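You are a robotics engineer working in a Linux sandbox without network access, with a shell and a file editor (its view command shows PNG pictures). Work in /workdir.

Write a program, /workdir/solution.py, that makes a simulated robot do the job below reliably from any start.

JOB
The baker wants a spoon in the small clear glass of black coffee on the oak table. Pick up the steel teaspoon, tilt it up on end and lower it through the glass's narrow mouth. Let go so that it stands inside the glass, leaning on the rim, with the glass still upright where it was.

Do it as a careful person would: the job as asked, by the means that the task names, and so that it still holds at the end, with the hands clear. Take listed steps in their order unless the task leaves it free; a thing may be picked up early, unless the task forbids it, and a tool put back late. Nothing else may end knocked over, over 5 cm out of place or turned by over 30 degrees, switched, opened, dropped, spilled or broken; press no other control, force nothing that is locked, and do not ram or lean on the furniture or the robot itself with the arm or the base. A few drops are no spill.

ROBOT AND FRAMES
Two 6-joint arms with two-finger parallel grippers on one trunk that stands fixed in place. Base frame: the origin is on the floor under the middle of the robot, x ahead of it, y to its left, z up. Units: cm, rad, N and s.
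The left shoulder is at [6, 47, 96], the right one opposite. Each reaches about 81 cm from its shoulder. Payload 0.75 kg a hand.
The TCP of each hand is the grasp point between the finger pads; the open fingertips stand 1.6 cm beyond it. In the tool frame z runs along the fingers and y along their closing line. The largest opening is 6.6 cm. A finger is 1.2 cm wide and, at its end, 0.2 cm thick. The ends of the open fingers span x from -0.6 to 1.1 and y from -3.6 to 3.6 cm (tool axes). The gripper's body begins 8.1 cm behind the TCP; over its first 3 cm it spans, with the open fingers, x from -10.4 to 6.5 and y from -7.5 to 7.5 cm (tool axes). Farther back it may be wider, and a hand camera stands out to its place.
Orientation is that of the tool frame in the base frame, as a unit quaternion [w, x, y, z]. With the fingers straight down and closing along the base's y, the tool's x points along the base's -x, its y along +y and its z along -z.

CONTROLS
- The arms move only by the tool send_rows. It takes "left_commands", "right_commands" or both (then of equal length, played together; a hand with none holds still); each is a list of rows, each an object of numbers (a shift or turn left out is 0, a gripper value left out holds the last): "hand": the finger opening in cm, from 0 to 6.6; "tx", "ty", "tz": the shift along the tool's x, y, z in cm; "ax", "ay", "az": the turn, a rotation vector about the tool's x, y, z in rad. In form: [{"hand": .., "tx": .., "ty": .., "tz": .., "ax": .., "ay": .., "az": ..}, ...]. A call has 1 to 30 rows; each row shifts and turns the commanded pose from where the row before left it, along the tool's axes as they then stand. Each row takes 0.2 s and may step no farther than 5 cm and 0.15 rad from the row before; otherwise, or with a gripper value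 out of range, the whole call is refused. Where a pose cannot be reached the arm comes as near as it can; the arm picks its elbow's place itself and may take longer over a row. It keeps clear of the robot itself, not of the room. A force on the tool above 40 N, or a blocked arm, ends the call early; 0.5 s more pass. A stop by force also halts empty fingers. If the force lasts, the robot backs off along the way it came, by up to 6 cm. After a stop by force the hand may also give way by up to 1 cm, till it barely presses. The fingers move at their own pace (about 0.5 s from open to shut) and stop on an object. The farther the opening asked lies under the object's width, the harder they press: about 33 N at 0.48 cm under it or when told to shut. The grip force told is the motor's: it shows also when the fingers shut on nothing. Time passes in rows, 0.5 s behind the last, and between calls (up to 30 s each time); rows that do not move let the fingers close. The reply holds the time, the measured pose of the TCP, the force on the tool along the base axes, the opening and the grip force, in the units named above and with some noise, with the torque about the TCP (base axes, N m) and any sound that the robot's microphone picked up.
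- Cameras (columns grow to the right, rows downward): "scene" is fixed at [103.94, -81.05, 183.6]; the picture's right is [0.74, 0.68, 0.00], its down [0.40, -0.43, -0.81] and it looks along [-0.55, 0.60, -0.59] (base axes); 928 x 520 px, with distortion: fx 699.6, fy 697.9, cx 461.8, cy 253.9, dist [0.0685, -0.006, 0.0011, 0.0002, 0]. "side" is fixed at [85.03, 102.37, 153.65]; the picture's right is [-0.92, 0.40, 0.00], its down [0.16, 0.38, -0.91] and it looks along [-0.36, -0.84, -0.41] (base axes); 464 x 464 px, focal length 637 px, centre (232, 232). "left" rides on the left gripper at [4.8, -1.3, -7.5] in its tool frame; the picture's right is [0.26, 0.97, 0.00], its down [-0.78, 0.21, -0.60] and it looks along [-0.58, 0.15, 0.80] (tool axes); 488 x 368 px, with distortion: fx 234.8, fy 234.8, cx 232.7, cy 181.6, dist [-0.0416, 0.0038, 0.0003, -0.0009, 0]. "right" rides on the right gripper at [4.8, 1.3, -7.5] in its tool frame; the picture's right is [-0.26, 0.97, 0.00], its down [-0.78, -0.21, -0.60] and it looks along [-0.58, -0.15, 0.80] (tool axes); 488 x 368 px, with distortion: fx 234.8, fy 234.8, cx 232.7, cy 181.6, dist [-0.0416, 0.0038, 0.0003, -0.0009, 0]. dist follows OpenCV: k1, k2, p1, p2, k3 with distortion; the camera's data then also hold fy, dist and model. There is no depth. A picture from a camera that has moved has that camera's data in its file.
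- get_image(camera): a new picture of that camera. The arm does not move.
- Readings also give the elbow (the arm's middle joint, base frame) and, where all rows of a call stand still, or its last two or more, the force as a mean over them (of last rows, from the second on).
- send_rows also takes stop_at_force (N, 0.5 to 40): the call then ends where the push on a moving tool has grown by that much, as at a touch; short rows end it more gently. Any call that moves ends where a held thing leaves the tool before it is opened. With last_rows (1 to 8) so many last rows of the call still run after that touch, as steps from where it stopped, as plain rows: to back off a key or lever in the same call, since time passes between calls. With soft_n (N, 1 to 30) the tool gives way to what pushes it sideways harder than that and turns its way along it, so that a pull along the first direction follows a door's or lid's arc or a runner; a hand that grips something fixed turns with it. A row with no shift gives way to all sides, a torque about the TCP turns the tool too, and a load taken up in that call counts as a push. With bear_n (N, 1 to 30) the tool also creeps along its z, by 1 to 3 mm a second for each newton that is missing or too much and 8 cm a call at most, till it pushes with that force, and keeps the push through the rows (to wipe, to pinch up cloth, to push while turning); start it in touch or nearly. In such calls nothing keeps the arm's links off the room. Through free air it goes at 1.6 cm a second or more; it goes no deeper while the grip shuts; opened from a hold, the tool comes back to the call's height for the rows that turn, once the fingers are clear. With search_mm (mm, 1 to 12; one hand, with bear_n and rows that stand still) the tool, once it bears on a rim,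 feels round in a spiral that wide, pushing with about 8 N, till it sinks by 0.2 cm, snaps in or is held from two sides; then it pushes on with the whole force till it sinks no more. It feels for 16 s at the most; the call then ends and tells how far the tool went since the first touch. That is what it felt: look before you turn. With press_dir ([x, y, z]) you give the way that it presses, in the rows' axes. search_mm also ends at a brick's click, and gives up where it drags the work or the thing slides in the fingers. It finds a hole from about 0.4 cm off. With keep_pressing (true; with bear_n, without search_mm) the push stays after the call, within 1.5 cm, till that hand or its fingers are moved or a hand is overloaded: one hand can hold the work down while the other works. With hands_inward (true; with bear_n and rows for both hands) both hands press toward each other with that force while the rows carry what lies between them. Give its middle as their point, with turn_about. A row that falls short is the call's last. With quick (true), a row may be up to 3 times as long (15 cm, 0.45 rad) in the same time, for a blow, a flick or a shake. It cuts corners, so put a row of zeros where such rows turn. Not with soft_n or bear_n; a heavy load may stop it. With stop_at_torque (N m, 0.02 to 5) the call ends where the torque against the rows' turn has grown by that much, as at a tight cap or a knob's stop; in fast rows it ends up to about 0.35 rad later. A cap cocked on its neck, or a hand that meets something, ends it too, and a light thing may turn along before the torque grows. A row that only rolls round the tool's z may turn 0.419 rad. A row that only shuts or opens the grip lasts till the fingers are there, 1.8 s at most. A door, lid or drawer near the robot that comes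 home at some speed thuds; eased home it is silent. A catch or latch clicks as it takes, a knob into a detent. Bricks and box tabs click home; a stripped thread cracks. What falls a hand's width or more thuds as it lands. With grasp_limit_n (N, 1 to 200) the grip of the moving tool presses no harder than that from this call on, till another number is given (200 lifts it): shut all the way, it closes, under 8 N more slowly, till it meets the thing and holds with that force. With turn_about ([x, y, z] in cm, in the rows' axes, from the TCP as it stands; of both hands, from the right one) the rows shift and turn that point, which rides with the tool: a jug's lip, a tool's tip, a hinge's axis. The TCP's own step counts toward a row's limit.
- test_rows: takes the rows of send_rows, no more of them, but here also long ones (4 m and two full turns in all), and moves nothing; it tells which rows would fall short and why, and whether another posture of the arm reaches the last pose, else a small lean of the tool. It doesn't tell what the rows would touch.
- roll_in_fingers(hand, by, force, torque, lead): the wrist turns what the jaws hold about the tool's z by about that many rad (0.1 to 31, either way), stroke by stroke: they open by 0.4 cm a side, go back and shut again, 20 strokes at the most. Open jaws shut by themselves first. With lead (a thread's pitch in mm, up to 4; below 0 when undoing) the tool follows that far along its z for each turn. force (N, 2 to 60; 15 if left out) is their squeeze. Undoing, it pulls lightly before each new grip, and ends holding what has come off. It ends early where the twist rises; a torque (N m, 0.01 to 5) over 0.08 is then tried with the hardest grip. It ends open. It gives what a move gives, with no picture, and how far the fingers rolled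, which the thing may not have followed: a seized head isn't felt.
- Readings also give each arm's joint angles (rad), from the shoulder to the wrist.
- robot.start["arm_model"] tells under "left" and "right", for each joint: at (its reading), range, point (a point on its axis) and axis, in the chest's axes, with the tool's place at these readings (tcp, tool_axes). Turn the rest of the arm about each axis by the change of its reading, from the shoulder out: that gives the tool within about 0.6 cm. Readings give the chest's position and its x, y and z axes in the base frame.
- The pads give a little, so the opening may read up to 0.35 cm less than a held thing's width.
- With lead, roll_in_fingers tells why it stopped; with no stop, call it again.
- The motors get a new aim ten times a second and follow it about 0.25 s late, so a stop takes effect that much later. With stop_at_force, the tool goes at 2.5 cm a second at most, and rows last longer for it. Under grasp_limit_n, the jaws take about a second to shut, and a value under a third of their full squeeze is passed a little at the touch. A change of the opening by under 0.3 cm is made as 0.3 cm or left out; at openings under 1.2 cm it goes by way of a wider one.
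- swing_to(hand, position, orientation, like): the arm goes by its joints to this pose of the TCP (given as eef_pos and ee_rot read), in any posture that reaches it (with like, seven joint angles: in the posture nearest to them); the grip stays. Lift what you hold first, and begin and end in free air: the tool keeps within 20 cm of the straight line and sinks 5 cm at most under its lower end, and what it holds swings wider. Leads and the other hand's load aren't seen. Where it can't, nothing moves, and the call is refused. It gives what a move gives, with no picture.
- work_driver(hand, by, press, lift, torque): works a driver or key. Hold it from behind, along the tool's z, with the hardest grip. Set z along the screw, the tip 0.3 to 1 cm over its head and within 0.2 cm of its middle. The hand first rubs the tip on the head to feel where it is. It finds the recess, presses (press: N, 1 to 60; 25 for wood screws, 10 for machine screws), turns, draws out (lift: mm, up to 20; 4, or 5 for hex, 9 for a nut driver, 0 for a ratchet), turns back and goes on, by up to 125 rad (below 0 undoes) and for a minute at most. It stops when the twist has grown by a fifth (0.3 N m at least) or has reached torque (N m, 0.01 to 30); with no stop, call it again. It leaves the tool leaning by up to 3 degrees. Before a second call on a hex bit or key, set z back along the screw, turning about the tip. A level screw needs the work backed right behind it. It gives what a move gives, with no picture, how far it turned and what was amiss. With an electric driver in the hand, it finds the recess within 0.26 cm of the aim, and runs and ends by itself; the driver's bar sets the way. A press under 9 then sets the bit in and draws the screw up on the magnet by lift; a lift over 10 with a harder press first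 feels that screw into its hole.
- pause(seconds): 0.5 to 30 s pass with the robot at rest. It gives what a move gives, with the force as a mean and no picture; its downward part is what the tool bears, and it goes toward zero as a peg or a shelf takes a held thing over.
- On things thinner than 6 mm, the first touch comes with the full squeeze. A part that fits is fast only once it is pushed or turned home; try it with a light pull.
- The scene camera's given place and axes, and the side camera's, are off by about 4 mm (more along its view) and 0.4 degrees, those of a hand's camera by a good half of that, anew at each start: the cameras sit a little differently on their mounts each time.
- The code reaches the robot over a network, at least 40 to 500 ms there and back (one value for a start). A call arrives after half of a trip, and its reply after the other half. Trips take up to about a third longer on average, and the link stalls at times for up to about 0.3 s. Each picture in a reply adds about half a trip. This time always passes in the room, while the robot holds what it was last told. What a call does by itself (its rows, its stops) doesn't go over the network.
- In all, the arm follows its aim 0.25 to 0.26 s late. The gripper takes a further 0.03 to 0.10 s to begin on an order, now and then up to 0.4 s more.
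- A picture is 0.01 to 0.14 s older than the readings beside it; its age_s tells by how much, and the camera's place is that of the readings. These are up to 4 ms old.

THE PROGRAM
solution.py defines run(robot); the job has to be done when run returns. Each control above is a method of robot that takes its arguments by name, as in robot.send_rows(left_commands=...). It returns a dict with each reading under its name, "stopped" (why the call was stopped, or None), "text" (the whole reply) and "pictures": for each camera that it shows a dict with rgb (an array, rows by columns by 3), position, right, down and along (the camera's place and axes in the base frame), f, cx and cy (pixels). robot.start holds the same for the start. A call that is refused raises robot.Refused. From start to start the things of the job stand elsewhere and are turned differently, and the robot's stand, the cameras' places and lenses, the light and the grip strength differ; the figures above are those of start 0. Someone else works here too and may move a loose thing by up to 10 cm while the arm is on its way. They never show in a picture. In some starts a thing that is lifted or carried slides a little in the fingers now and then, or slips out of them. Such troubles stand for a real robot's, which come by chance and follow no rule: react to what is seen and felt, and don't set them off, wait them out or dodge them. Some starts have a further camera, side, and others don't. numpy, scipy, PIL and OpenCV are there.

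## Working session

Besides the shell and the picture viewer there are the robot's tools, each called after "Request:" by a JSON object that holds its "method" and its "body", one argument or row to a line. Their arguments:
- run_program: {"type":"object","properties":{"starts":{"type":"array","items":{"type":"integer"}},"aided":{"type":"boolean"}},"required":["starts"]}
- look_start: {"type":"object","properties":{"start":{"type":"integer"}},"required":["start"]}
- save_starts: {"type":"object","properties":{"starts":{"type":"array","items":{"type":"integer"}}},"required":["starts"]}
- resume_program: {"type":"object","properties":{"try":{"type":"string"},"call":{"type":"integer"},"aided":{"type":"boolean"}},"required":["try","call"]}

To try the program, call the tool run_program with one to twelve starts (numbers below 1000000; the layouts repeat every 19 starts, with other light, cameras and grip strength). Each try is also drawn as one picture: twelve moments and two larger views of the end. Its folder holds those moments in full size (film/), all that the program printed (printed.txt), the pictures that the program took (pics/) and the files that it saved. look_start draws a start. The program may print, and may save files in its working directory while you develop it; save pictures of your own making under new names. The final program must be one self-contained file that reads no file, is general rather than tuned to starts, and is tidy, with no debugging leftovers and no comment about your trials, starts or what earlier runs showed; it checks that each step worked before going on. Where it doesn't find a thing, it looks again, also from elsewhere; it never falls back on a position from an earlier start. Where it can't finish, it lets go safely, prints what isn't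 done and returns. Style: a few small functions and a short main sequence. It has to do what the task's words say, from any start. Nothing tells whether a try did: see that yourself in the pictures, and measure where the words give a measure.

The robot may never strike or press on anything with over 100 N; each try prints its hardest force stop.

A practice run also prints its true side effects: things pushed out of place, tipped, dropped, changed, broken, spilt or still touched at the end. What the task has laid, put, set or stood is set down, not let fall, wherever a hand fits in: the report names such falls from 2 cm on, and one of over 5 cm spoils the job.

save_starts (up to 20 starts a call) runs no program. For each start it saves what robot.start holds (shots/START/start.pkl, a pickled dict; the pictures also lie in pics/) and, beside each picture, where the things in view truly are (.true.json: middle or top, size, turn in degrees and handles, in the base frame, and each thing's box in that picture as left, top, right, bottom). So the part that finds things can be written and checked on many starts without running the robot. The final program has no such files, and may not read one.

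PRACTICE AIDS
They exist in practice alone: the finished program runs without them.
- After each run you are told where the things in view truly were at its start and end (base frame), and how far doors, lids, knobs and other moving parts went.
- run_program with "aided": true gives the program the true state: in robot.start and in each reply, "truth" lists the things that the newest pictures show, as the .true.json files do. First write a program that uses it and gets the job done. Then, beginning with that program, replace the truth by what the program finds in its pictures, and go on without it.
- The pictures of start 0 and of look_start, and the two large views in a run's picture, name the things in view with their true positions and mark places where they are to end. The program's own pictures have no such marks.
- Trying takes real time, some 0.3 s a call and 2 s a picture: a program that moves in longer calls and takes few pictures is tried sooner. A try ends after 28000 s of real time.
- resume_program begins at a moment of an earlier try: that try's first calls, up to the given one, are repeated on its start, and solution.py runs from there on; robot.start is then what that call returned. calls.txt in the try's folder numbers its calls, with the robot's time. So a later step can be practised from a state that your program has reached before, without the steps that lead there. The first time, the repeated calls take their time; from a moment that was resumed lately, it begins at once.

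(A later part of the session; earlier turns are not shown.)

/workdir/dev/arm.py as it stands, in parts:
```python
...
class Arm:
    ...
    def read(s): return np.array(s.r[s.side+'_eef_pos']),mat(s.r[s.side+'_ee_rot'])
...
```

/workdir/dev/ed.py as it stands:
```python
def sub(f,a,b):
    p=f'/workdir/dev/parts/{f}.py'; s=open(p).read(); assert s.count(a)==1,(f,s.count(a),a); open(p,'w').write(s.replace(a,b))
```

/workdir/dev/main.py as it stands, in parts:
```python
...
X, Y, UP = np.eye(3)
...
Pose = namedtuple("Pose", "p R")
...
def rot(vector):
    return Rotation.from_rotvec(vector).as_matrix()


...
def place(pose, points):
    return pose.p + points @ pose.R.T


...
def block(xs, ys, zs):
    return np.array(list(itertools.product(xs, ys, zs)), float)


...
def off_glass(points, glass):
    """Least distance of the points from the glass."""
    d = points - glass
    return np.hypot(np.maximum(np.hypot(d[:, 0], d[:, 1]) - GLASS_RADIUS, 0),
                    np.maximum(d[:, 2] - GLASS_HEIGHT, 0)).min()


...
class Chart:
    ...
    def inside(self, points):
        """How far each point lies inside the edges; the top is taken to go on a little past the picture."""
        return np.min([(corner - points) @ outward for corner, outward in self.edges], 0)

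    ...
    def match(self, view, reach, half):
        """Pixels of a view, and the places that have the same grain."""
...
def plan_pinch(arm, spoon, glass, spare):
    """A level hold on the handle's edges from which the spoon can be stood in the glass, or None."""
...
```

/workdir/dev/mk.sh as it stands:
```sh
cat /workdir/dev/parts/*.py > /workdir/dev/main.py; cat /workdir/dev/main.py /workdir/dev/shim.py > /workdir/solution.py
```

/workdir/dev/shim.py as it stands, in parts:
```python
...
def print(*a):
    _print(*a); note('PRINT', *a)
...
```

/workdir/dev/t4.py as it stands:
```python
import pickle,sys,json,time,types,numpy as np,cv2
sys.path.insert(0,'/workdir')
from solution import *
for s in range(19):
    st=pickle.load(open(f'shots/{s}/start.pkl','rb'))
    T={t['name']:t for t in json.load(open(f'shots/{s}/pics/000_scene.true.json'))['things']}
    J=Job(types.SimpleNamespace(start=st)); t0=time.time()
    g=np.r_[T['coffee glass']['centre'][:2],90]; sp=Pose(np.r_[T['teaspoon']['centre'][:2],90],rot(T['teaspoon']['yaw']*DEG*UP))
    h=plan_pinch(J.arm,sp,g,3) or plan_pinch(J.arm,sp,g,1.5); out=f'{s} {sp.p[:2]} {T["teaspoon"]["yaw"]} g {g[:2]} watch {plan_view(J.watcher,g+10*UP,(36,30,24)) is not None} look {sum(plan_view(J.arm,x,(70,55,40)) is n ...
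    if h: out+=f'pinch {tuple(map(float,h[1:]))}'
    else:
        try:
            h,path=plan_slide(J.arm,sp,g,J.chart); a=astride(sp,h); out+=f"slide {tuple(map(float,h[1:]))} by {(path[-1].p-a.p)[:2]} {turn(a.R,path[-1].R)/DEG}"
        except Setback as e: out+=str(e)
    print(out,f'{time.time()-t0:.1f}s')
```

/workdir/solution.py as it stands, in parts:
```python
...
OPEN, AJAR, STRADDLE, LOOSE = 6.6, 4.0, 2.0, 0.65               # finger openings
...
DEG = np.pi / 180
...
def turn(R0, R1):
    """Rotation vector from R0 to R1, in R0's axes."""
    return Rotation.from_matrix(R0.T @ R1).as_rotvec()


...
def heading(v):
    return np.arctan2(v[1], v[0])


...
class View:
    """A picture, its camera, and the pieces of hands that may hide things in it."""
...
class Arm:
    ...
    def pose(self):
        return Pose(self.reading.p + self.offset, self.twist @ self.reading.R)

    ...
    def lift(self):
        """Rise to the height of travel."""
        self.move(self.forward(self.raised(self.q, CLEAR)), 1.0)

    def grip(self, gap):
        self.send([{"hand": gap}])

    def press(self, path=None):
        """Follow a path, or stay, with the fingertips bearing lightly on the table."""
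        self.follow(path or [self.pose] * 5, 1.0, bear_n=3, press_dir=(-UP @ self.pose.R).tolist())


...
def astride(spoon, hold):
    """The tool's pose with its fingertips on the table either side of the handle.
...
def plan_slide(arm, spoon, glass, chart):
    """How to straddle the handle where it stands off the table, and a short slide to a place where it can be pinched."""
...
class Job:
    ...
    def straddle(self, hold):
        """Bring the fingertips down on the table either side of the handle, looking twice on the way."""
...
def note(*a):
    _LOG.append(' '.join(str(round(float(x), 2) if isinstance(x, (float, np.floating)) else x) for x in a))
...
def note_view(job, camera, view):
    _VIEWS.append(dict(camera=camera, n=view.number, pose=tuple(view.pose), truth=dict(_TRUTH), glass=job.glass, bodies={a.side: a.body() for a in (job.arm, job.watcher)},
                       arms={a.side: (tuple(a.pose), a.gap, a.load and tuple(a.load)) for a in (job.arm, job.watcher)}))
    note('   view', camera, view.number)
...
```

View /tmp/a.png

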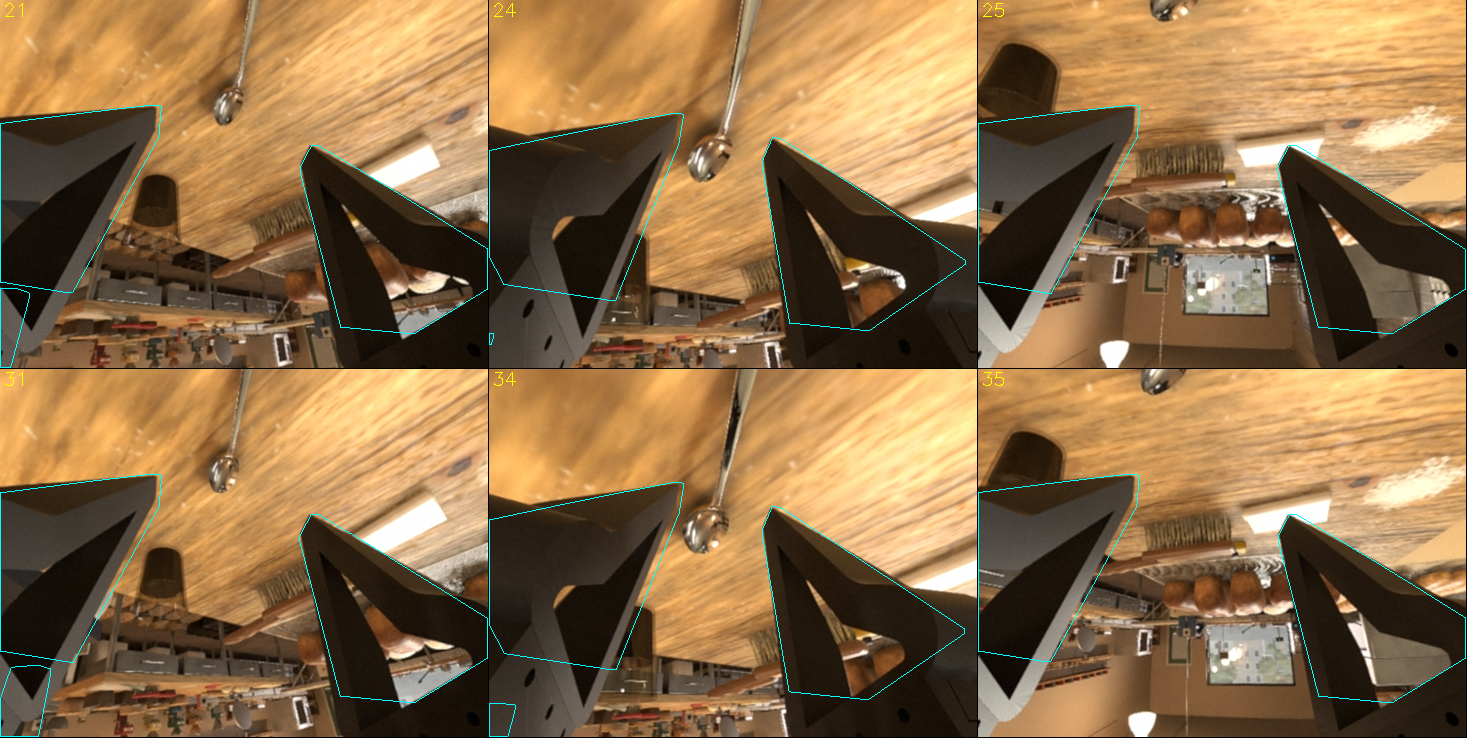

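```bash
cd /workdir; cat >> solution.py <<'E'

def _slide(self):
    hold, path = plan_slide(self.arm, self.spoon, self.glass, self.chart)
    note("slide to", path[-1].p, turn(astride(self.spoon, hold).R, path[-1].R) / DEG)
    self.straddle(hold)
    def snap(what):
        a = self.arm; note("SNAP", what, a.pose.p, heading(a.pose.R[:, 1] * hold.side) / DEG - 90, a.pose.R[:, 2], a.gap)
        for c in ("left", "right"):
            v = View(self.robot.get_image(camera=c)["pictures"][c]); note_view(self, c, v)
    snap("down")
    self.arm.grip(LOOSE); snap("loose")
    self.arm.press(path); snap("slid")
    self.arm.grip(STRADDLE); snap("opened")
    self.arm.lift(); snap("lifted")
    self.n = getattr(self, "n", 0) + 1
    if self.n > 2: self.vain_searches = 9
Job.slide_closer = _slide
E
```

```text
(no output)
```

Request:
{"method": "run_program", "body": {
  "starts": [69,31],
  "aided": true
}}

```text
start 69: the program ran to its end; ended at 179 s after 136 calls; force stops 0; side effects: none; picture: runs/020_start69/film.png
truly, at the start (base frame, cm): teaspoon middle [59.6, 16.5, 90.7], turned -146.0 degrees; coffee glass middle [49.9, -0.9, 94.3], turned 15.0 degrees
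truly, at the end (base frame, cm): teaspoon middle [51.3, -1.3, 96.5], turned 157.0 degrees; coffee glass middle [49.9, -0.9, 94.3], turned 15.0 degrees
truly, parts that move: probe thermometer button slides from 0 (shut) to 4 (open) mm: -0 at the start, -0 to -0 on the way, -0 at the end
The spoon stands in the glass.

start 31: the program ran to its end; ended at 208 s after 128 calls; force stops 0; side effects: none; picture: runs/020_start31/film.png
truly, at the start (base frame, cm): teaspoon middle [59.6, 16.5, 90.7], turned -146.0 degrees; coffee glass middle [49.9, -0.9, 94.3], turned 15.0 degrees
truly, at the end (base frame, cm): teaspoon middle [51.2, -1.3, 96.4], turned 164.0 degrees; coffee glass middle [49.9, -0.9, 94.3], turned 15.0 degrees
truly, parts that move: probe thermometer button slides from 0 (shut) to 4 (open) mm: -0 at the start, -0 to -0 on the way, -0 at the end
The spoon stands in the glass.
```

```bash
cd /workdir; for r in 020_start69 020_start31; do grep -E "SNAP|TRUTH teasp|slide|straddle|view left" runs/$r/log.txt | head -75| cut -c1-150; echo; done
```

```text
   TRUTH teaspoon [59.6, 16.5, 90.7] -146.0 0 [90.0, 91.4]
   view left 7
   view left 9
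slide to [58.77 15.43 91.91] [  4.4  -30.04 -61.13]
straddle 1.0 [-15.  10.   0.   1.]
   view left 13
   view left 16
SNAP down [58.97 15.32 91.82] -147.01 [ 0.31 -0.   -0.95] 2.05
   view left 17
SNAP loose [58.96 15.32 91.82] -147.12 [ 0.31  0.   -0.95] 0.66
   TRUTH teaspoon [59.5, 16.7, 90.7] -147.0 18 [89.6, 91.9]
   view left 19
SNAP slid [59.18 15.6  91.38] -86.85 [ 0.04 -0.41 -0.91] 0.59
   TRUTH teaspoon [58.5, 17.5, 90.8] -98.0 34 [89.4, 92.3]
   view left 21
SNAP opened [59.19 15.61 91.41] -86.54 [ 0.04 -0.41 -0.91] 1.91
   TRUTH teaspoon [58.2, 17.5, 90.7] -98.0 13 [89.7, 91.8]
   view left 23
SNAP lifted [ 58.67  15.53 104.4 ] -85.91 [ 0.21 -0.5  -0.84] 2.01
   view left 25
   view left 27
slide to [59.78 16.62 91.91] [ -0.78  -6.15 -31.48]
straddle 1.0 [15. 10.  0.  1.]
   view left 31
   view left 34
SNAP down [58.87 15.5  92.17] -97.82 [ 0.15 -0.29 -0.94] 1.98
   view left 35
SNAP loose [58.82 15.62 92.02] -97.93 [ 0.15 -0.29 -0.95] 0.56
   TRUTH teaspoon [58.0, 17.5, 90.7] -98.0 0 [90.0, 91.4]
   view left 37
SNAP slid [59.75 16.58 91.92] -66.71 [ 0.16 -0.37 -0.91] 0.59
   TRUTH teaspoon [58.3, 18.1, 90.7] -72.0 13 [89.7, 91.8]
   view left 39
SNAP opened [60.   16.74 91.92] -66.01 [ 0.17 -0.38 -0.91] 2.01
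   view left 41
SNAP lifted [ 59.9   16.58 104.3 ] -65.48 [ 0.33 -0.46 -0.82] 2.01
   view left 43
   view left 45
straddle -2.8 [22  0  0  1]
   view left 49
   view left 52
   TRUTH teaspoon [58.1, 17.9, 104.3] -73.0 9 [102.6, 106.1]
   TRUTH teaspoon [48.5, 0.3, 114.1] 126.0 81 [107.0, 121.2]
   view left 55
   TRUTH teaspoon [48.5, 0.3, 114.2] 126.0 81 [107.0, 121.3]
   TRUTH teaspoon [50.6, -0.9, 108.7] 131.0 78 [101.6, 115.8]
   TRUTH teaspoon [50.6, -0.9, 108.8] 131.0 79 [101.7, 115.9]
   TRUTH teaspoon [50.6, -1.3, 109.0] 151.0 82 [101.9, 116.0]
   TRUTH teaspoon [50.6, -1.3, 107.0] 144.0 83 [99.9, 114.1]
   TRUTH teaspoon [50.5, -1.3, 106.6] 134.0 83 [99.5, 113.8]
   TRUTH teaspoon [50.6, -0.8, 97.8] 129.0 96 [90.6, 104.9]
   TRUTH teaspoon [50.6, -0.8, 97.7] 129.0 96 [90.6, 104.9]
   TRUTH teaspoon [51.3, -1.3, 96.5] 157.0 62 [89.9, 103.0]

   TRUTH teaspoon [59.6, 16.5, 90.7] -146.0 0 [90.0, 91.4]
   view left 7
slide to [57.76 15.78 91.91] [  4.4  -30.04 -61.13]
straddle 1.0 [-15.  10.   0.   1.]
   view left 11
   view left 14
SNAP down [58.11 15.72 91.89] -147.15 [ 0.31 -0.01 -0.95] 2.05
   view left 15
SNAP loose [58.11 15.75 91.77] -147.25 [ 0.31 -0.   -0.95] 0.68
   TRUTH teaspoon [59.6, 16.5, 90.7] -147.0 2 [89.9, 91.5]
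   view left 17
SNAP slid [58.29 15.98 91.45] -86.58 [ 0.04 -0.41 -0.91] 0.49
   TRUTH teaspoon [58.2, 17.0, 90.9] -94.0 43 [89.3, 92.5]
   view left 19
SNAP opened [58.37 16.07 91.49] -86.18 [ 0.04 -0.42 -0.91] 1.83
   TRUTH teaspoon [58.1, 17.0, 90.7] -96.0 13 [89.7, 91.8]
   view left 21
SNAP lifted [ 57.81  15.8  104.09] -85.91 [ 0.2  -0.51 -0.84] 1.98
   view left 23
   view left 25
slide to [58.77 16.61 91.91] [ -0.78  -6.15 -31.48]
straddle 1.0 [15. 10.  0.  1.]
   view left 29
   view left 32
SNAP down [58.11 15.87 92.25] -96.08 [ 0.14 -0.28 -0.95] 1.99
   view left 33
SNAP loose [58.06 15.82 92.15] -96.13 [ 0.14 -0.27 -0.95] 0.56
   TRUTH teaspoon [58.1, 17.0, 90.7] -97.0 11 [89.7, 91.7]
   view left 35
SNAP slid [58.53 16.21 91.99] -66.51 [ 0.16 -0.38 -0.91] 0.61
   TRUTH teaspoon [58.0, 17.3, 90.7] -73.0 13 [89.6, 91.8]
   view left 37
SNAP opened [58.71 16.41 92.01] -65.76 [ 0.16 -0.37 -0.91] 1.99
   view left 39
SNAP lifted [ 58.78  16.24 104.18] -65.18 [ 0.32 -0.45 -0.83] 2.02
   view left 41
   view left 43
straddle -2.8 [22  0  0  1]
   view left 47
   view left 50
   TRUTH teaspoon [57.9, 17.2, 103.8] -76.0 7 [102.2, 105.4]
   TRUTH teaspoon [49.4, 0.1, 114.3] 102.0 100 [107.2, 121.4]
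   view left 53
   TRUTH teaspoon [49.4, 0.2, 114.6] 101.0 100 [107.5, 121.8]
   TRUTH teaspoon [49.4, 0.2, 114.7] 101.0 100 [107.5, 121.8]
   TRUTH teaspoon [51.1, -0.9, 108.3] 106.0 100 [101.2, 115.4]
   TRUTH teaspoon [50.4, -1.4, 108.8] 141.0 93 [101.7, 115.9]
   TRUTH teaspoon [50.4, -1.4, 108.9] 141.0 93 [101.8, 116.1]
   TRUTH teaspoon [50.5, -1.5, 106.8] 146.0 92 [99.7, 113.9]
   TRUTH teaspoon [50.5, -1.4, 106.7] 146.0 92 [99.6, 113.8]
   TRUTH teaspoon [50.6, -1.1, 97.8] 148.0 92 [90.6, 104.9]
   TRUTH teaspoon [50.6, -1.1, 97.7] 147.0 92 [90.6, 104.9]
   TRUTH teaspoon [51.2, -1.3, 96.4] 164.0 61 [89.9, 103.0]
```

```bash
cd /workdir; awk '{print substr($0,1,170)}' runs/019_start69/calls.txt | sed -n 40,60p; cat > solution.py <<'E'
def run(robot):
    for i in range(2):
        r = robot.get_image(camera="left")
        print(r["time_s"], r["left_eef_pos"], r["left_ee_rot"], r["left_finger_gap"], [(t["centre"], t["yaw"], t["tilt"]) for t in r["truth"] if t["name"] == "teaspoon"])
        r = robot.get_image(camera="right")
        print([(t["centre"], t["yaw"], t["tilt"]) for t in r["truth"] if t["name"] == "teaspoon"])
E
```

```text
40 66.1 s send_rows
41 67.7 s send_rows
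42 68.7 s send_rows
43 68.8 s get_image
44 69.0 s get_image
45 70.5 s get_image
46 72.3 s send_rows
47 73.5 s send_rows
48 74.5 s send_rows
49 75.7 s send_rows
50 77.3 s send_rows
51 78.3 s send_rows
52 80.3 s send_rows
53 81.3 s send_rows
54 83.3 s send_rows
55 84.7 s send_rows
56 86.1 s send_rows
57 86.1 s get_image
58 87.0 s get_image
59 92.0 s send_rows
60 93.0 s send_rows
```

Request:
{"method": "resume_program", "body": {
  "try": "019_start69",
  "call": 52,
  "aided": true
}}

```text
start 69: the program crashed; ended at 80 s after 1 calls; force stops 0; side effects: spoon is still touched; picture: runs/021_start69/film.png
truly, at the start (base frame, cm): teaspoon middle [59.6, 16.5, 90.7], turned -146.0 degrees; coffee glass middle [49.9, -0.9, 94.3], turned 15.0 degrees
truly, at the end (base frame, cm): teaspoon middle [57.9, 17.7, 91.0], turned -83.0 degrees; coffee glass middle [49.9, -0.9, 94.3], turned 15.0 degrees; white dough scraper middle [83.9, 2.3, 90.8], turned 55.0 degrees; flour brush middle [67.9, -14.1, 93.9], turned 50.0 degrees; probe thermometer button middle [84.9, -12.7, 92.5], slid to -0.0 (shut 0.0, open 0.4); probe thermometer middle [79.4, -18.2, 91.0], turned 45.0 degrees
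truly, parts that move: probe thermometer button slides from 0 (shut) to 4 (open) mm: -0 at the start, -0 to -0 on the way, -0 at the end
Traceback (most recent call last):
  File "solution.py", line 4, in run
    print(r["time_s"], r["left_eef_pos"], r["left_ee_rot"], r["left_finger_gap"], [(t["centre"], t["yaw"], t["tilt"]) for t in r["truth"] if t["name"] == "teaspoon"])
          ~^^^^^^^^^^
KeyError: 'time_s'
```

Request:
{"method": "resume_program", "body": {
  "try": "019_start69",
  "call": 53,
  "aided": true
}}

```text
start 69: the program crashed; ended at 81 s after 1 calls; force stops 0; side effects: none; picture: runs/022_start69/film.png
truly, at the start (base frame, cm): teaspoon middle [59.6, 16.5, 90.7], turned -146.0 degrees; coffee glass middle [49.9, -0.9, 94.3], turned 15.0 degrees
truly, at the end (base frame, cm): teaspoon middle [58.4, 17.8, 90.7], turned -99.0 degrees; coffee glass middle [49.9, -0.9, 94.3], turned 15.0 degrees; white dough scraper middle [83.9, 2.3, 90.8], turned 55.0 degrees; flour brush middle [67.9, -14.1, 93.9], turned 50.0 degrees; probe thermometer button middle [84.9, -12.7, 92.5], slid to -0.0 (shut 0.0, open 0.4); probe thermometer middle [79.4, -18.2, 91.0], turned 45.0 degrees
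truly, parts that move: probe thermometer button slides from 0 (shut) to 4 (open) mm: -0 at the start, -0 to -0 on the way, -0 at the end
Traceback (most recent call last):
  File "solution.py", line 4, in run
    print(r["time_s"], r["left_eef_pos"], r["left_ee_rot"], r["left_finger_gap"], [(t["centre"], t["yaw"], t["tilt"]) for t in r["truth"] if t["name"] == "teaspoon"])
          ~^^^^^^^^^^
KeyError: 'time_s'
```

Request:
{"method": "resume_program", "body": {
  "try": "019_start69",
  "call": 54,
  "aided": true
}}

```text
start 69: the program crashed; ended at 83 s after 1 calls; force stops 0; side effects: none; picture: runs/023_start69/film.png
truly, at the start (base frame, cm): teaspoon middle [59.6, 16.5, 90.7], turned -146.0 degrees; coffee glass middle [49.9, -0.9, 94.3], turned 15.0 degrees
truly, at the end (base frame, cm): teaspoon middle [58.5, 17.8, 90.7], turned -100.0 degrees; coffee glass middle [49.9, -0.9, 94.3], turned 15.0 degrees; white dough scraper middle [83.9, 2.3, 90.8], turned 55.0 degrees; flour brush middle [67.9, -14.1, 93.9], turned 50.0 degrees; probe thermometer button middle [84.9, -12.7, 92.5], slid to -0.0 (shut 0.0, open 0.4); probe thermometer middle [79.4, -18.2, 91.0], turned 45.0 degrees
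truly, parts that move: probe thermometer button slides from 0 (shut) to 4 (open) mm: -0 at the start, -0 to -0 on the way, -0 at the end
Traceback (most recent call last):
  File "solution.py", line 4, in run
    print(r["time_s"], r["left_eef_pos"], r["left_ee_rot"], r["left_finger_gap"], [(t["centre"], t["yaw"], t["tilt"]) for t in r["truth"] if t["name"] == "teaspoon"])
          ~^^^^^^^^^^
KeyError: 'time_s'
```

```bash
cd /workdir; cat dev/t15.py; python - <<'E'
import sys; sys.path.insert(0,'dev')
from ed import sub
sub('4_planning','''    for spare, (dx, dy, spin) in itertools.product((3.5, 2.2), moves if holds else ()):
        goal = Pose(spoon.p + (dx, dy, 0), rot(spin * DEG * UP) @ spoon.R)
        points = place(goal, block((-7, 0, 7), (0,), (0,)))
        if chart.inside(points).min() > spare and off_glass(points, glass) > 2 * spare and plan_pinch(arm, goal, glass, spare):
            for lean''','''    for (spare, slack), (dx, dy, spin) in itertools.product(((3.5, 25), (2.2, 0)), moves if holds else ()):
        goal, short = (Pose(spoon.p + (dx, dy, 0), rot(angle * DEG * UP) @ spoon.R)     # it may turn less than the hand
                       for angle in (spin, spin - slack * np.sign(spin)))
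        points = place(goal, block((-7, 0, 7), (0,), (0,)))
        if (chart.inside(points).min() > spare and off_glass(points, glass) > 2 * spare
                and plan_pinch(arm, goal, glass, spare) and plan_pinch(arm, short, glass, 2.2)):
            for lean''')
E
sh dev/mk.sh; python dev/t4.py | grep slide
```

```text
import pickle,sys,json,time,types,numpy as np,cv2
sys.path.insert(0,'/workdir')
from solution import *
mode=sys.argv[1]; rng=np.random.default_rng(int(sys.argv[2])); n=bad=0; worst=0
for s in range(19):
    st=pickle.load(open(f'shots/{s}/start.pkl','rb'))
    T={t['name']:t for t in json.load(open(f'shots/{s}/pics/000_scene.true.json'))['things']}
    J=Job(types.SimpleNamespace(start=st))
    g0=np.r_[T['coffee glass']['centre'][:2],90]; p0=np.r_[T['teaspoon']['centre'][:2],90]; k=0
    while k<int(sys.argv[3]):
        a=rng.uniform(0,7); d=np.array([np.cos(a),np.sin(a),0]); g=g0; yaw=T['teaspoon']['yaw']
        if mode=='move': p=p0+d*rng.uniform(5,10); yaw+=rng.uniform(-15,15)
        if mode=='drop': p=g0+d*rng.uniform(4,12); yaw=rng.uniform(-180,180)
        if mode=='glass': p=p0; g=g0+d*rng.uniform(5,10)
        sp=Pose(p,rot(yaw*DEG*UP)); pts=place(sp,SPOON_POINTS)
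        if (mode!="glass" and J.chart.inside(pts)<1) or off_glass(pts,g)<0.0+1e-6 or J.chart.inside(g)<4: continue
        k+=1; n+=1; t0=time.time()
        arm=J.watcher if np.linalg.norm(p-J.watcher.shoulder)<np.linalg.norm(p-J.arm.shoulder)-3 else J.arm
        other=J.arm if arm is J.watcher else J.watcher
        def can(arm):
            if plan_pinch(arm,sp,g,1.5): return True
            try: plan_slide(arm,sp,g,J.chart); return True
            except Setback: return False
        w=plan_view(other,g+10*UP,(36,30,24)) is not None
        if not can(arm) or not w:
            bad+=1; print(s,arm.side,p[:2],round(yaw),'g',g[:2],'gap %.1f'%off_glass(pts,g),'dist %.0f'%np.linalg.norm(p-arm.shoulder),'watch',w,'other can',can(other),'%.1fs'%(time.time()-t0))
        else: worst=max(worst,time.time()-t0)
print(mode,bad,'of',n,'worst time',worst)
0 [63.4 13.6] 57.0 g [48.9 -2.6] watch True look 6 slide (0.0, -25.0, 0.0, 1.0) by [-1.57 -2.07] [-0.79  0.79 90.  ] 0.3s
1 [57.7 18.1] 70.0 g [58.8 -0.6] watch True look 5 slide (0.0, -10.0, 0.0, 1.0) by [ 0.89 -1.3 ] [-2.76 -5.63 60.47] 0.1s
2 [63.3 13.9] 129.0 g [61.2  2.2] watch True look 5 slide (-20.0, -10.0, 0.0, 1.0) by [1.88 0.41] [ 17.25  -7.22 147.83] 0.4s
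3 [58.1 23.5] 159.0 g [60.4 -1.1] watch True look 4 slide (-5.0, 0.0, 0.0, -1.0) by [ 0.77 -0.2 ] [ -9.17   5.95 149.94] 0.4s
8 [57.6 12.7] 134.0 g [44.9  0.5] watch True look 6 slide (-15.0, 0.0, 0.0, 1.0) by [ 2.09 -1.59] [ 11.86 -13.52 150.69] 0.4s
10 [55.7 19.7] 85.0 g [57.1  0.4] watch True look 6 slide (0.0, -5.0, 0.0, 1.0) by [-0.63 -0.87] [-4.53  2.62 59.96] 0.2s
12 [59.6 16.5] -146.0 g [49.9 -0.9] watch True look 6 slide (-15.0, 10.0, 0.0, 1.0) by [2.16 0.19] [  0.79 -22.73 -90.79] 0.2s
13 [59.3 21. ] 161.0 g [49.4  6.5] watch True look 6 slide (-15.0, -10.0, 0.0, 1.0) by [ 2.63 -1.26] [   0.42  -22.38 -151.64] 0.5s
14 [50.2  9.9] -141.0 g [55.1 -6. ] watch True look 5 slide (0.0, 10.0, 0.0, 1.0) by [ 7.77 -3.44] [ -31.24  -11.4  -115.71] 0.2s
17 [59.  23.2] 110.0 g [56.5 -1.2] watch True look 5 slide (-5.0, -5.0, 0.0, 1.0) by [ 1.77 -1.1 ] [ 1.57 -9.42 90.12] 0.2s
18 [53.8 14.1] 51.0 g [61.9  7.3] watch True look 6 slide (0.0, -10.0, 0.0, 1.0) by [-1.33  1.2 ] [-9.77  2.62 29.92] 0.1s
```

```bash
cd /workdir; sed -i 's/J.chart.inside(pts)<1/J.chart.inside(pts).min()<1/' dev/t15.py; export OMP_NUM_THREADS=1; time (python dev/t15.py move 1 8 > /tmp/m.txt & python dev/t15.py drop 1 8 > /tmp/d.txt; wait); cat /tmp/m.txt /tmp/d.txt
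```

```text
0 left [69.62 10.29] 58 g [48.9 -2.6] gap 15.0 dist 74 watch True other can False 0.5s
0 left [72.   15.28] 58 g [48.9 -2.6] gap 19.4 dist 73 watch True other can False 0.5s
9 left [70.64 11.61] -45 g [54.   2.8] gap 14.4 dist 74 watch True other can False 0.6s
move 3 of 152 worst time 1.880786657333374
1 right [69.46 -3.37] -10 g [58.8 -0.6] gap 0.7 dist 77 watch True other can False 0.5s
1 left [66.18 -0.75] 32 g [58.8 -0.6] gap 0.4 dist 77 watch True other can False 0.5s
1 left [68.05  1.  ] 151 g [58.8 -0.6] gap 1.6 dist 77 watch True other can False 0.4s
1 right [68.55 -5.87] 58 g [58.8 -0.6] gap 7.5 dist 75 watch True other can False 0.5s
2 left [65.79  5.98] -88 g [61.2  2.2] gap 0.2 dist 73 watch True other can False 0.5s
2 left [66.48  5.17] 95 g [61.2  2.2] gap 1.9 dist 74 watch True other can False 0.5s
2 right [55.09 -6.6 ] 82 g [61.2  2.2] gap 1.9 dist 64 watch True other can True 5.1s
2 left [65.25  6.11] -78 g [61.2  2.2] gap 0.4 dist 72 watch True other can False 0.5s
3 left [69.26  3.95] 105 g [60.4 -1.1] gap 6.2 dist 77 watch True other can False 0.5s
3 right [65.37 -8.33] 150 g [60.4 -1.1] gap 0.1 dist 71 watch True other can False 8.9s
3 left [66.83  2.18] -74 g [60.4 -1.1] gap 3.1 dist 76 watch True other can False 0.5s
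3 right [65.09 -2.83] 84 g [60.4 -1.1] gap 1.1 dist 74 watch True other can False 0.5s
4 right [ 60.68 -11.43] -105 g [56.9 -4.9] gap 1.7 dist 66 watch True other can False 8.4s
4 right [61.03 -4.69] -71 g [56.9 -4.9] gap 0.5 dist 70 watch True other can False 0.6s
4 right [66.44 -7.38] 37 g [56.9 -4.9] gap 4.0 dist 73 watch True other can False 0.6s
5 left [64.22  2.88] 14 g [54.1 -3. ] gap 1.9 dist 73 watch True other can False 0.5s
5 left [59.44 -1.71] 63 g [54.1 -3. ] gap 0.5 dist 73 watch True other can False 0.6s
5 right [50.63 -6.97] 163 g [54.1 -3. ] gap 1.3 dist 60 watch True other can False 11.4s
5 left [63.67  1.  ] 62 g [54.1 -3. ] gap 3.1 dist 74 watch True other can False 0.5s
6 left [56.65  0.51] -150 g [49.4  1.7] gap 0.0 dist 69 watch True other can False 0.6s
7 right [58.86 -3.9 ] -120 g [56.4 -0.1] gap 0.5 dist 68 watch True other can False 0.5s
7 left [52.66  2.35] 50 g [56.4 -0.1] gap 1.0 dist 65 watch True other can False 0.7s
8 left [49.75 -1.93] 46 g [44.9  0.5] gap 1.7 dist 66 watch True other can False 0.7s
9 left [60.44 -1.48] -82 g [54.   2.8] gap 2.1 dist 73 watch True other can True 14.6s
11 left [68.24  5.7 ] -100 g [57.5  4.2] gap 5.7 dist 75 watch True other can False 0.5s
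11 left [68.72  3.46] 145 g [57.5  4.2] gap 2.7 dist 77 watch True other can False 0.5s
12 left [57.25 -1.2 ] -85 g [49.9 -0.9] gap 3.8 dist 71 watch True other can True 15.2s
12 left [56.15 -0.03] 101 g [49.9 -0.9] gap 2.8 dist 69 watch True other can False 0.7s
12 left [55.17 -0.15] -68 g [49.9 -0.9] gap 1.7 dist 68 watch True other can False 0.6s
12 left [60.61  1.54] -131 g [49.9 -0.9] gap 2.8 dist 71 watch True other can False 0.6s
12 left [55.16  0.05] 90 g [49.9 -0.9] gap 1.7 dist 68 watch True other can False 0.7s
14 right [58.52 -3.33] 118 g [55.1 -6. ] gap 0.7 dist 69 watch True other can False 0.7s
14 right [65.93 -3.08] 77 g [55.1 -6. ] gap 6.3 dist 75 watch True other can False 0.6s
14 left [64.    0.91] 92 g [55.1 -6. ] gap 5.4 dist 74 watch True other can False 6.4s
14 right [59.28 -3.81] 120 g [55.1 -6. ] gap 1.2 dist 69 watch True other can False 0.6s
15 left [58.35  1.73] 47 g [47.3  4.2] gap 6.1 dist 69 watch True other can False 0.6s
15 left [53.07  0.8 ] 68 g [47.3  4.2] gap 2.7 dist 66 watch True other can True 0.7s
15 left [43.76  7.23] 54 g [47.3  4.2] gap 1.1 dist 55 watch True other can False 0.8s
15 left [58.31  1.36] 157 g [47.3  4.2] gap 1.3 dist 70 watch True other can True 4.4s
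16 left [58.3   6.66] -104 g [62.3  6.2] gap 0.4 dist 66 watch True other can False 0.5s
16 left [65.31  1.87] -108 g [62.3  6.2] gap 0.5 dist 75 watch True other can False 0.5s
18 left [69.23  9.17] 83 g [61.9  7.3] gap 3.4 dist 74 watch True other can False 0.6s
18 left [71.74 10.77] -77 g [61.9  7.3] gap 6.2 dist 75 watch True other can False 0.6s
drop 43 of 152 worst time 16.220388412475586
real	3m57.601s
user	4m49.841s
sys	0m0.605s
```

```bash
cd /workdir; cat > dev/t28.py <<'E'
import glob,re,numpy as np
F=lambda l:[float(x) for x in re.findall(r'-?\d+\.?\d*',l)]
n=0;picks=0
for p in sorted(glob.glob('/workdir/runs/0*/log.txt')):
    run=p.split('/')[3]; L=open(p).read().split('\n'); n+=1
    for i,l in enumerate(L):
        if 'TRUTH coffee' in l: g=F(l)
        if 'TRUTH teaspoon' in l: sp=F(l)
        if l.startswith('pinched'): picks+=1; t0=F(L[i-1])[0]; at=sp; 
        if 'slipped' in l:
            prev=[x for x in L[:i] if re.match(r' +(left|right) \d',x)][-2:]
            nxt=next((F(x) for x in L[i:] if 'TRUTH teaspoon' in x),None)
            print(run,'dt %.0f-%.0f'%(F(prev[0])[0]-t0,F(prev[1])[0]-t0),'hand',F(prev[0])[1:4],F(prev[1])[1:4],'landed',nxt and nxt[:5],'from glass %.1f'%(np.hypot(nxt[0]-g[0],nxt[1]-g[1]) if nxt else -1))
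print(n,'tries',picks,'picks')
E
python dev/t28.py
```

```text
009_start1 dt 0-2 hand [50.6, 17.42, 91.82] [49.97, 18.57, 103.48] landed [50.7, 16.9, 90.7, 86.0, 18.0] from glass 19.3
010_start0 dt 0-2 hand [58.48, 15.89, 91.98] [58.69, 15.52, 101.42] landed [60.4, 15.6, 90.7, 14.0, 13.0] from glass 21.5
010_start0 dt 0-2 hand [57.86, 15.59, 91.8] [57.95, 15.26, 102.37] landed [58.6, 15.7, 90.7, 8.0, 13.0] from glass 20.7
010_start0 dt 0-3 hand [56.14, 16.03, 91.81] [56.2, 15.66, 101.35] landed [57.4, 14.7, 90.7, 8.0, 18.0] from glass 19.3
010_start0 dt 0-2 hand [54.63, 15.03, 91.86] [54.61, 14.75, 100.45] landed [56.8, 14.8, 90.7, 9.0, 0.0] from glass 19.1
010_start0 dt 0-2 hand [54.36, 15.16, 92.04] [54.53, 15.03, 100.79] landed [56.2, 14.5, 90.7, 8.0, 5.0] from glass 18.6
010_start12 dt 0-3 hand [56.29, 20.6, 92.45] [56.29, 20.13, 102.66] landed [56.9, 18.9, 90.7, -90.0, 18.0] from glass 21.0
010_start13 dt 0-2 hand [57.08, 23.98, 91.79] [57.0, 24.13, 101.44] landed [56.8, 23.2, 90.7, -85.0, 5.0] from glass 18.3
010_start13 dt 0-2 hand [48.94, 21.39, 91.69] [48.67, 21.63, 100.78] landed [49.1, 20.6, 90.7, -79.0, 0.0] from glass 14.1
010_start18 dt 0-2 hand [50.63, 14.06, 91.98] [50.4, 14.56, 103.14] landed [51.1, 14.1, 90.7, 7.0, 5.0] from glass 12.8
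010_start2 dt 0-2 hand [54.41, 15.71, 91.73] [53.27, 15.39, 100.93] landed [55.3, 16.7, 90.7, 38.0, 5.0] from glass 15.7
010_start2 dt 0-2 hand [53.96, 14.9, 91.76] [53.29, 15.16, 100.85] landed [54.8, 16.6, 90.7, 37.0, 13.0] from glass 15.8
013_start12 dt 0-3 hand [58.6, 19.51, 92.49] [58.89, 18.9, 103.7] landed [61.7, 22.7, 90.7, -107.0, 13.0] from glass 26.4
013_start2 dt 0-3 hand [62.45, 20.63, 91.83] [61.51, 19.98, 102.44] landed [60.4, 20.0, 90.7, -1.0, 18.0] from glass 17.8
013_start21 dt 0-2 hand [61.26, 19.89, 91.68] [60.49, 19.69, 99.9] landed [63.1, 21.7, 90.7, 14.0, 13.0] from glass 19.6
013_start22 dt 0-2 hand [63.54, 26.45, 91.73] [63.53, 26.43, 99.66] landed [64.6, 28.0, 90.7, 20.0, 13.0] from glass 29.4
016_start37 dt 0-2 hand [48.31, 18.09, 91.87] [47.73, 18.6, 101.36] landed [50.0, 16.9, 90.7, 54.0, 5.0] from glass 15.3
016_start37 dt 0-2 hand [48.24, 17.05, 92.05] [47.79, 17.38, 101.12] landed [49.7, 16.2, 90.7, 45.0, 13.0] from glass 15.1
016_start41 dt 2-8 hand [55.05, 22.74, 103.21] [57.77, 18.52, 107.97] landed [58.8, 29.0, 90.8, -98.0, 176.0] from glass 30.1
016_start41 dt 0-3 hand [59.55, 31.85, 92.41] [59.15, 31.85, 103.76] landed [60.8, 36.4, 90.6, -63.0, 18.0] from glass 37.5
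016_start44 dt 0-3 hand [53.87, 22.75, 91.99] [53.8, 23.14, 100.6] landed [55.9, 22.4, 90.7, -32.0, 13.0] from glass 21.7
016_start45 dt 0-2 hand [58.63, 28.67, 91.93] [58.68, 29.25, 99.84] landed [60.4, 26.4, 90.7, -58.0, 13.0] from glass 26.8
017_start35 dt 0-2 hand [41.82, 15.09, 91.67] [41.37, 15.19, 100.66] landed [44.5, 15.0, 90.7, -28.0, 13.0] from glass 19.9
017_start35 dt 0-2 hand [41.17, 15.75, 91.81] [41.07, 16.06, 100.53] landed [43.4, 14.5, 90.7, -35.0, 18.0] from glass 20.6
017_start47 dt 0-2 hand [56.58, 15.26, 91.75] [55.64, 15.63, 101.63] landed [59.4, 13.1, 90.7, -40.0, 5.0] from glass 11.6
018_start41 dt 0-3 hand [55.66, 20.96, 92.28] [55.65, 21.05, 102.28] landed [55.0, 23.4, 90.7, 50.0, 13.0] from glass 25.1
019_start68 dt 0-2 hand [47.32, 20.9, 91.8] [47.02, 21.15, 102.1] landed [48.5, 20.4, 90.7, -41.0, 18.0] from glass 18.5
97 tries 118 picks
```

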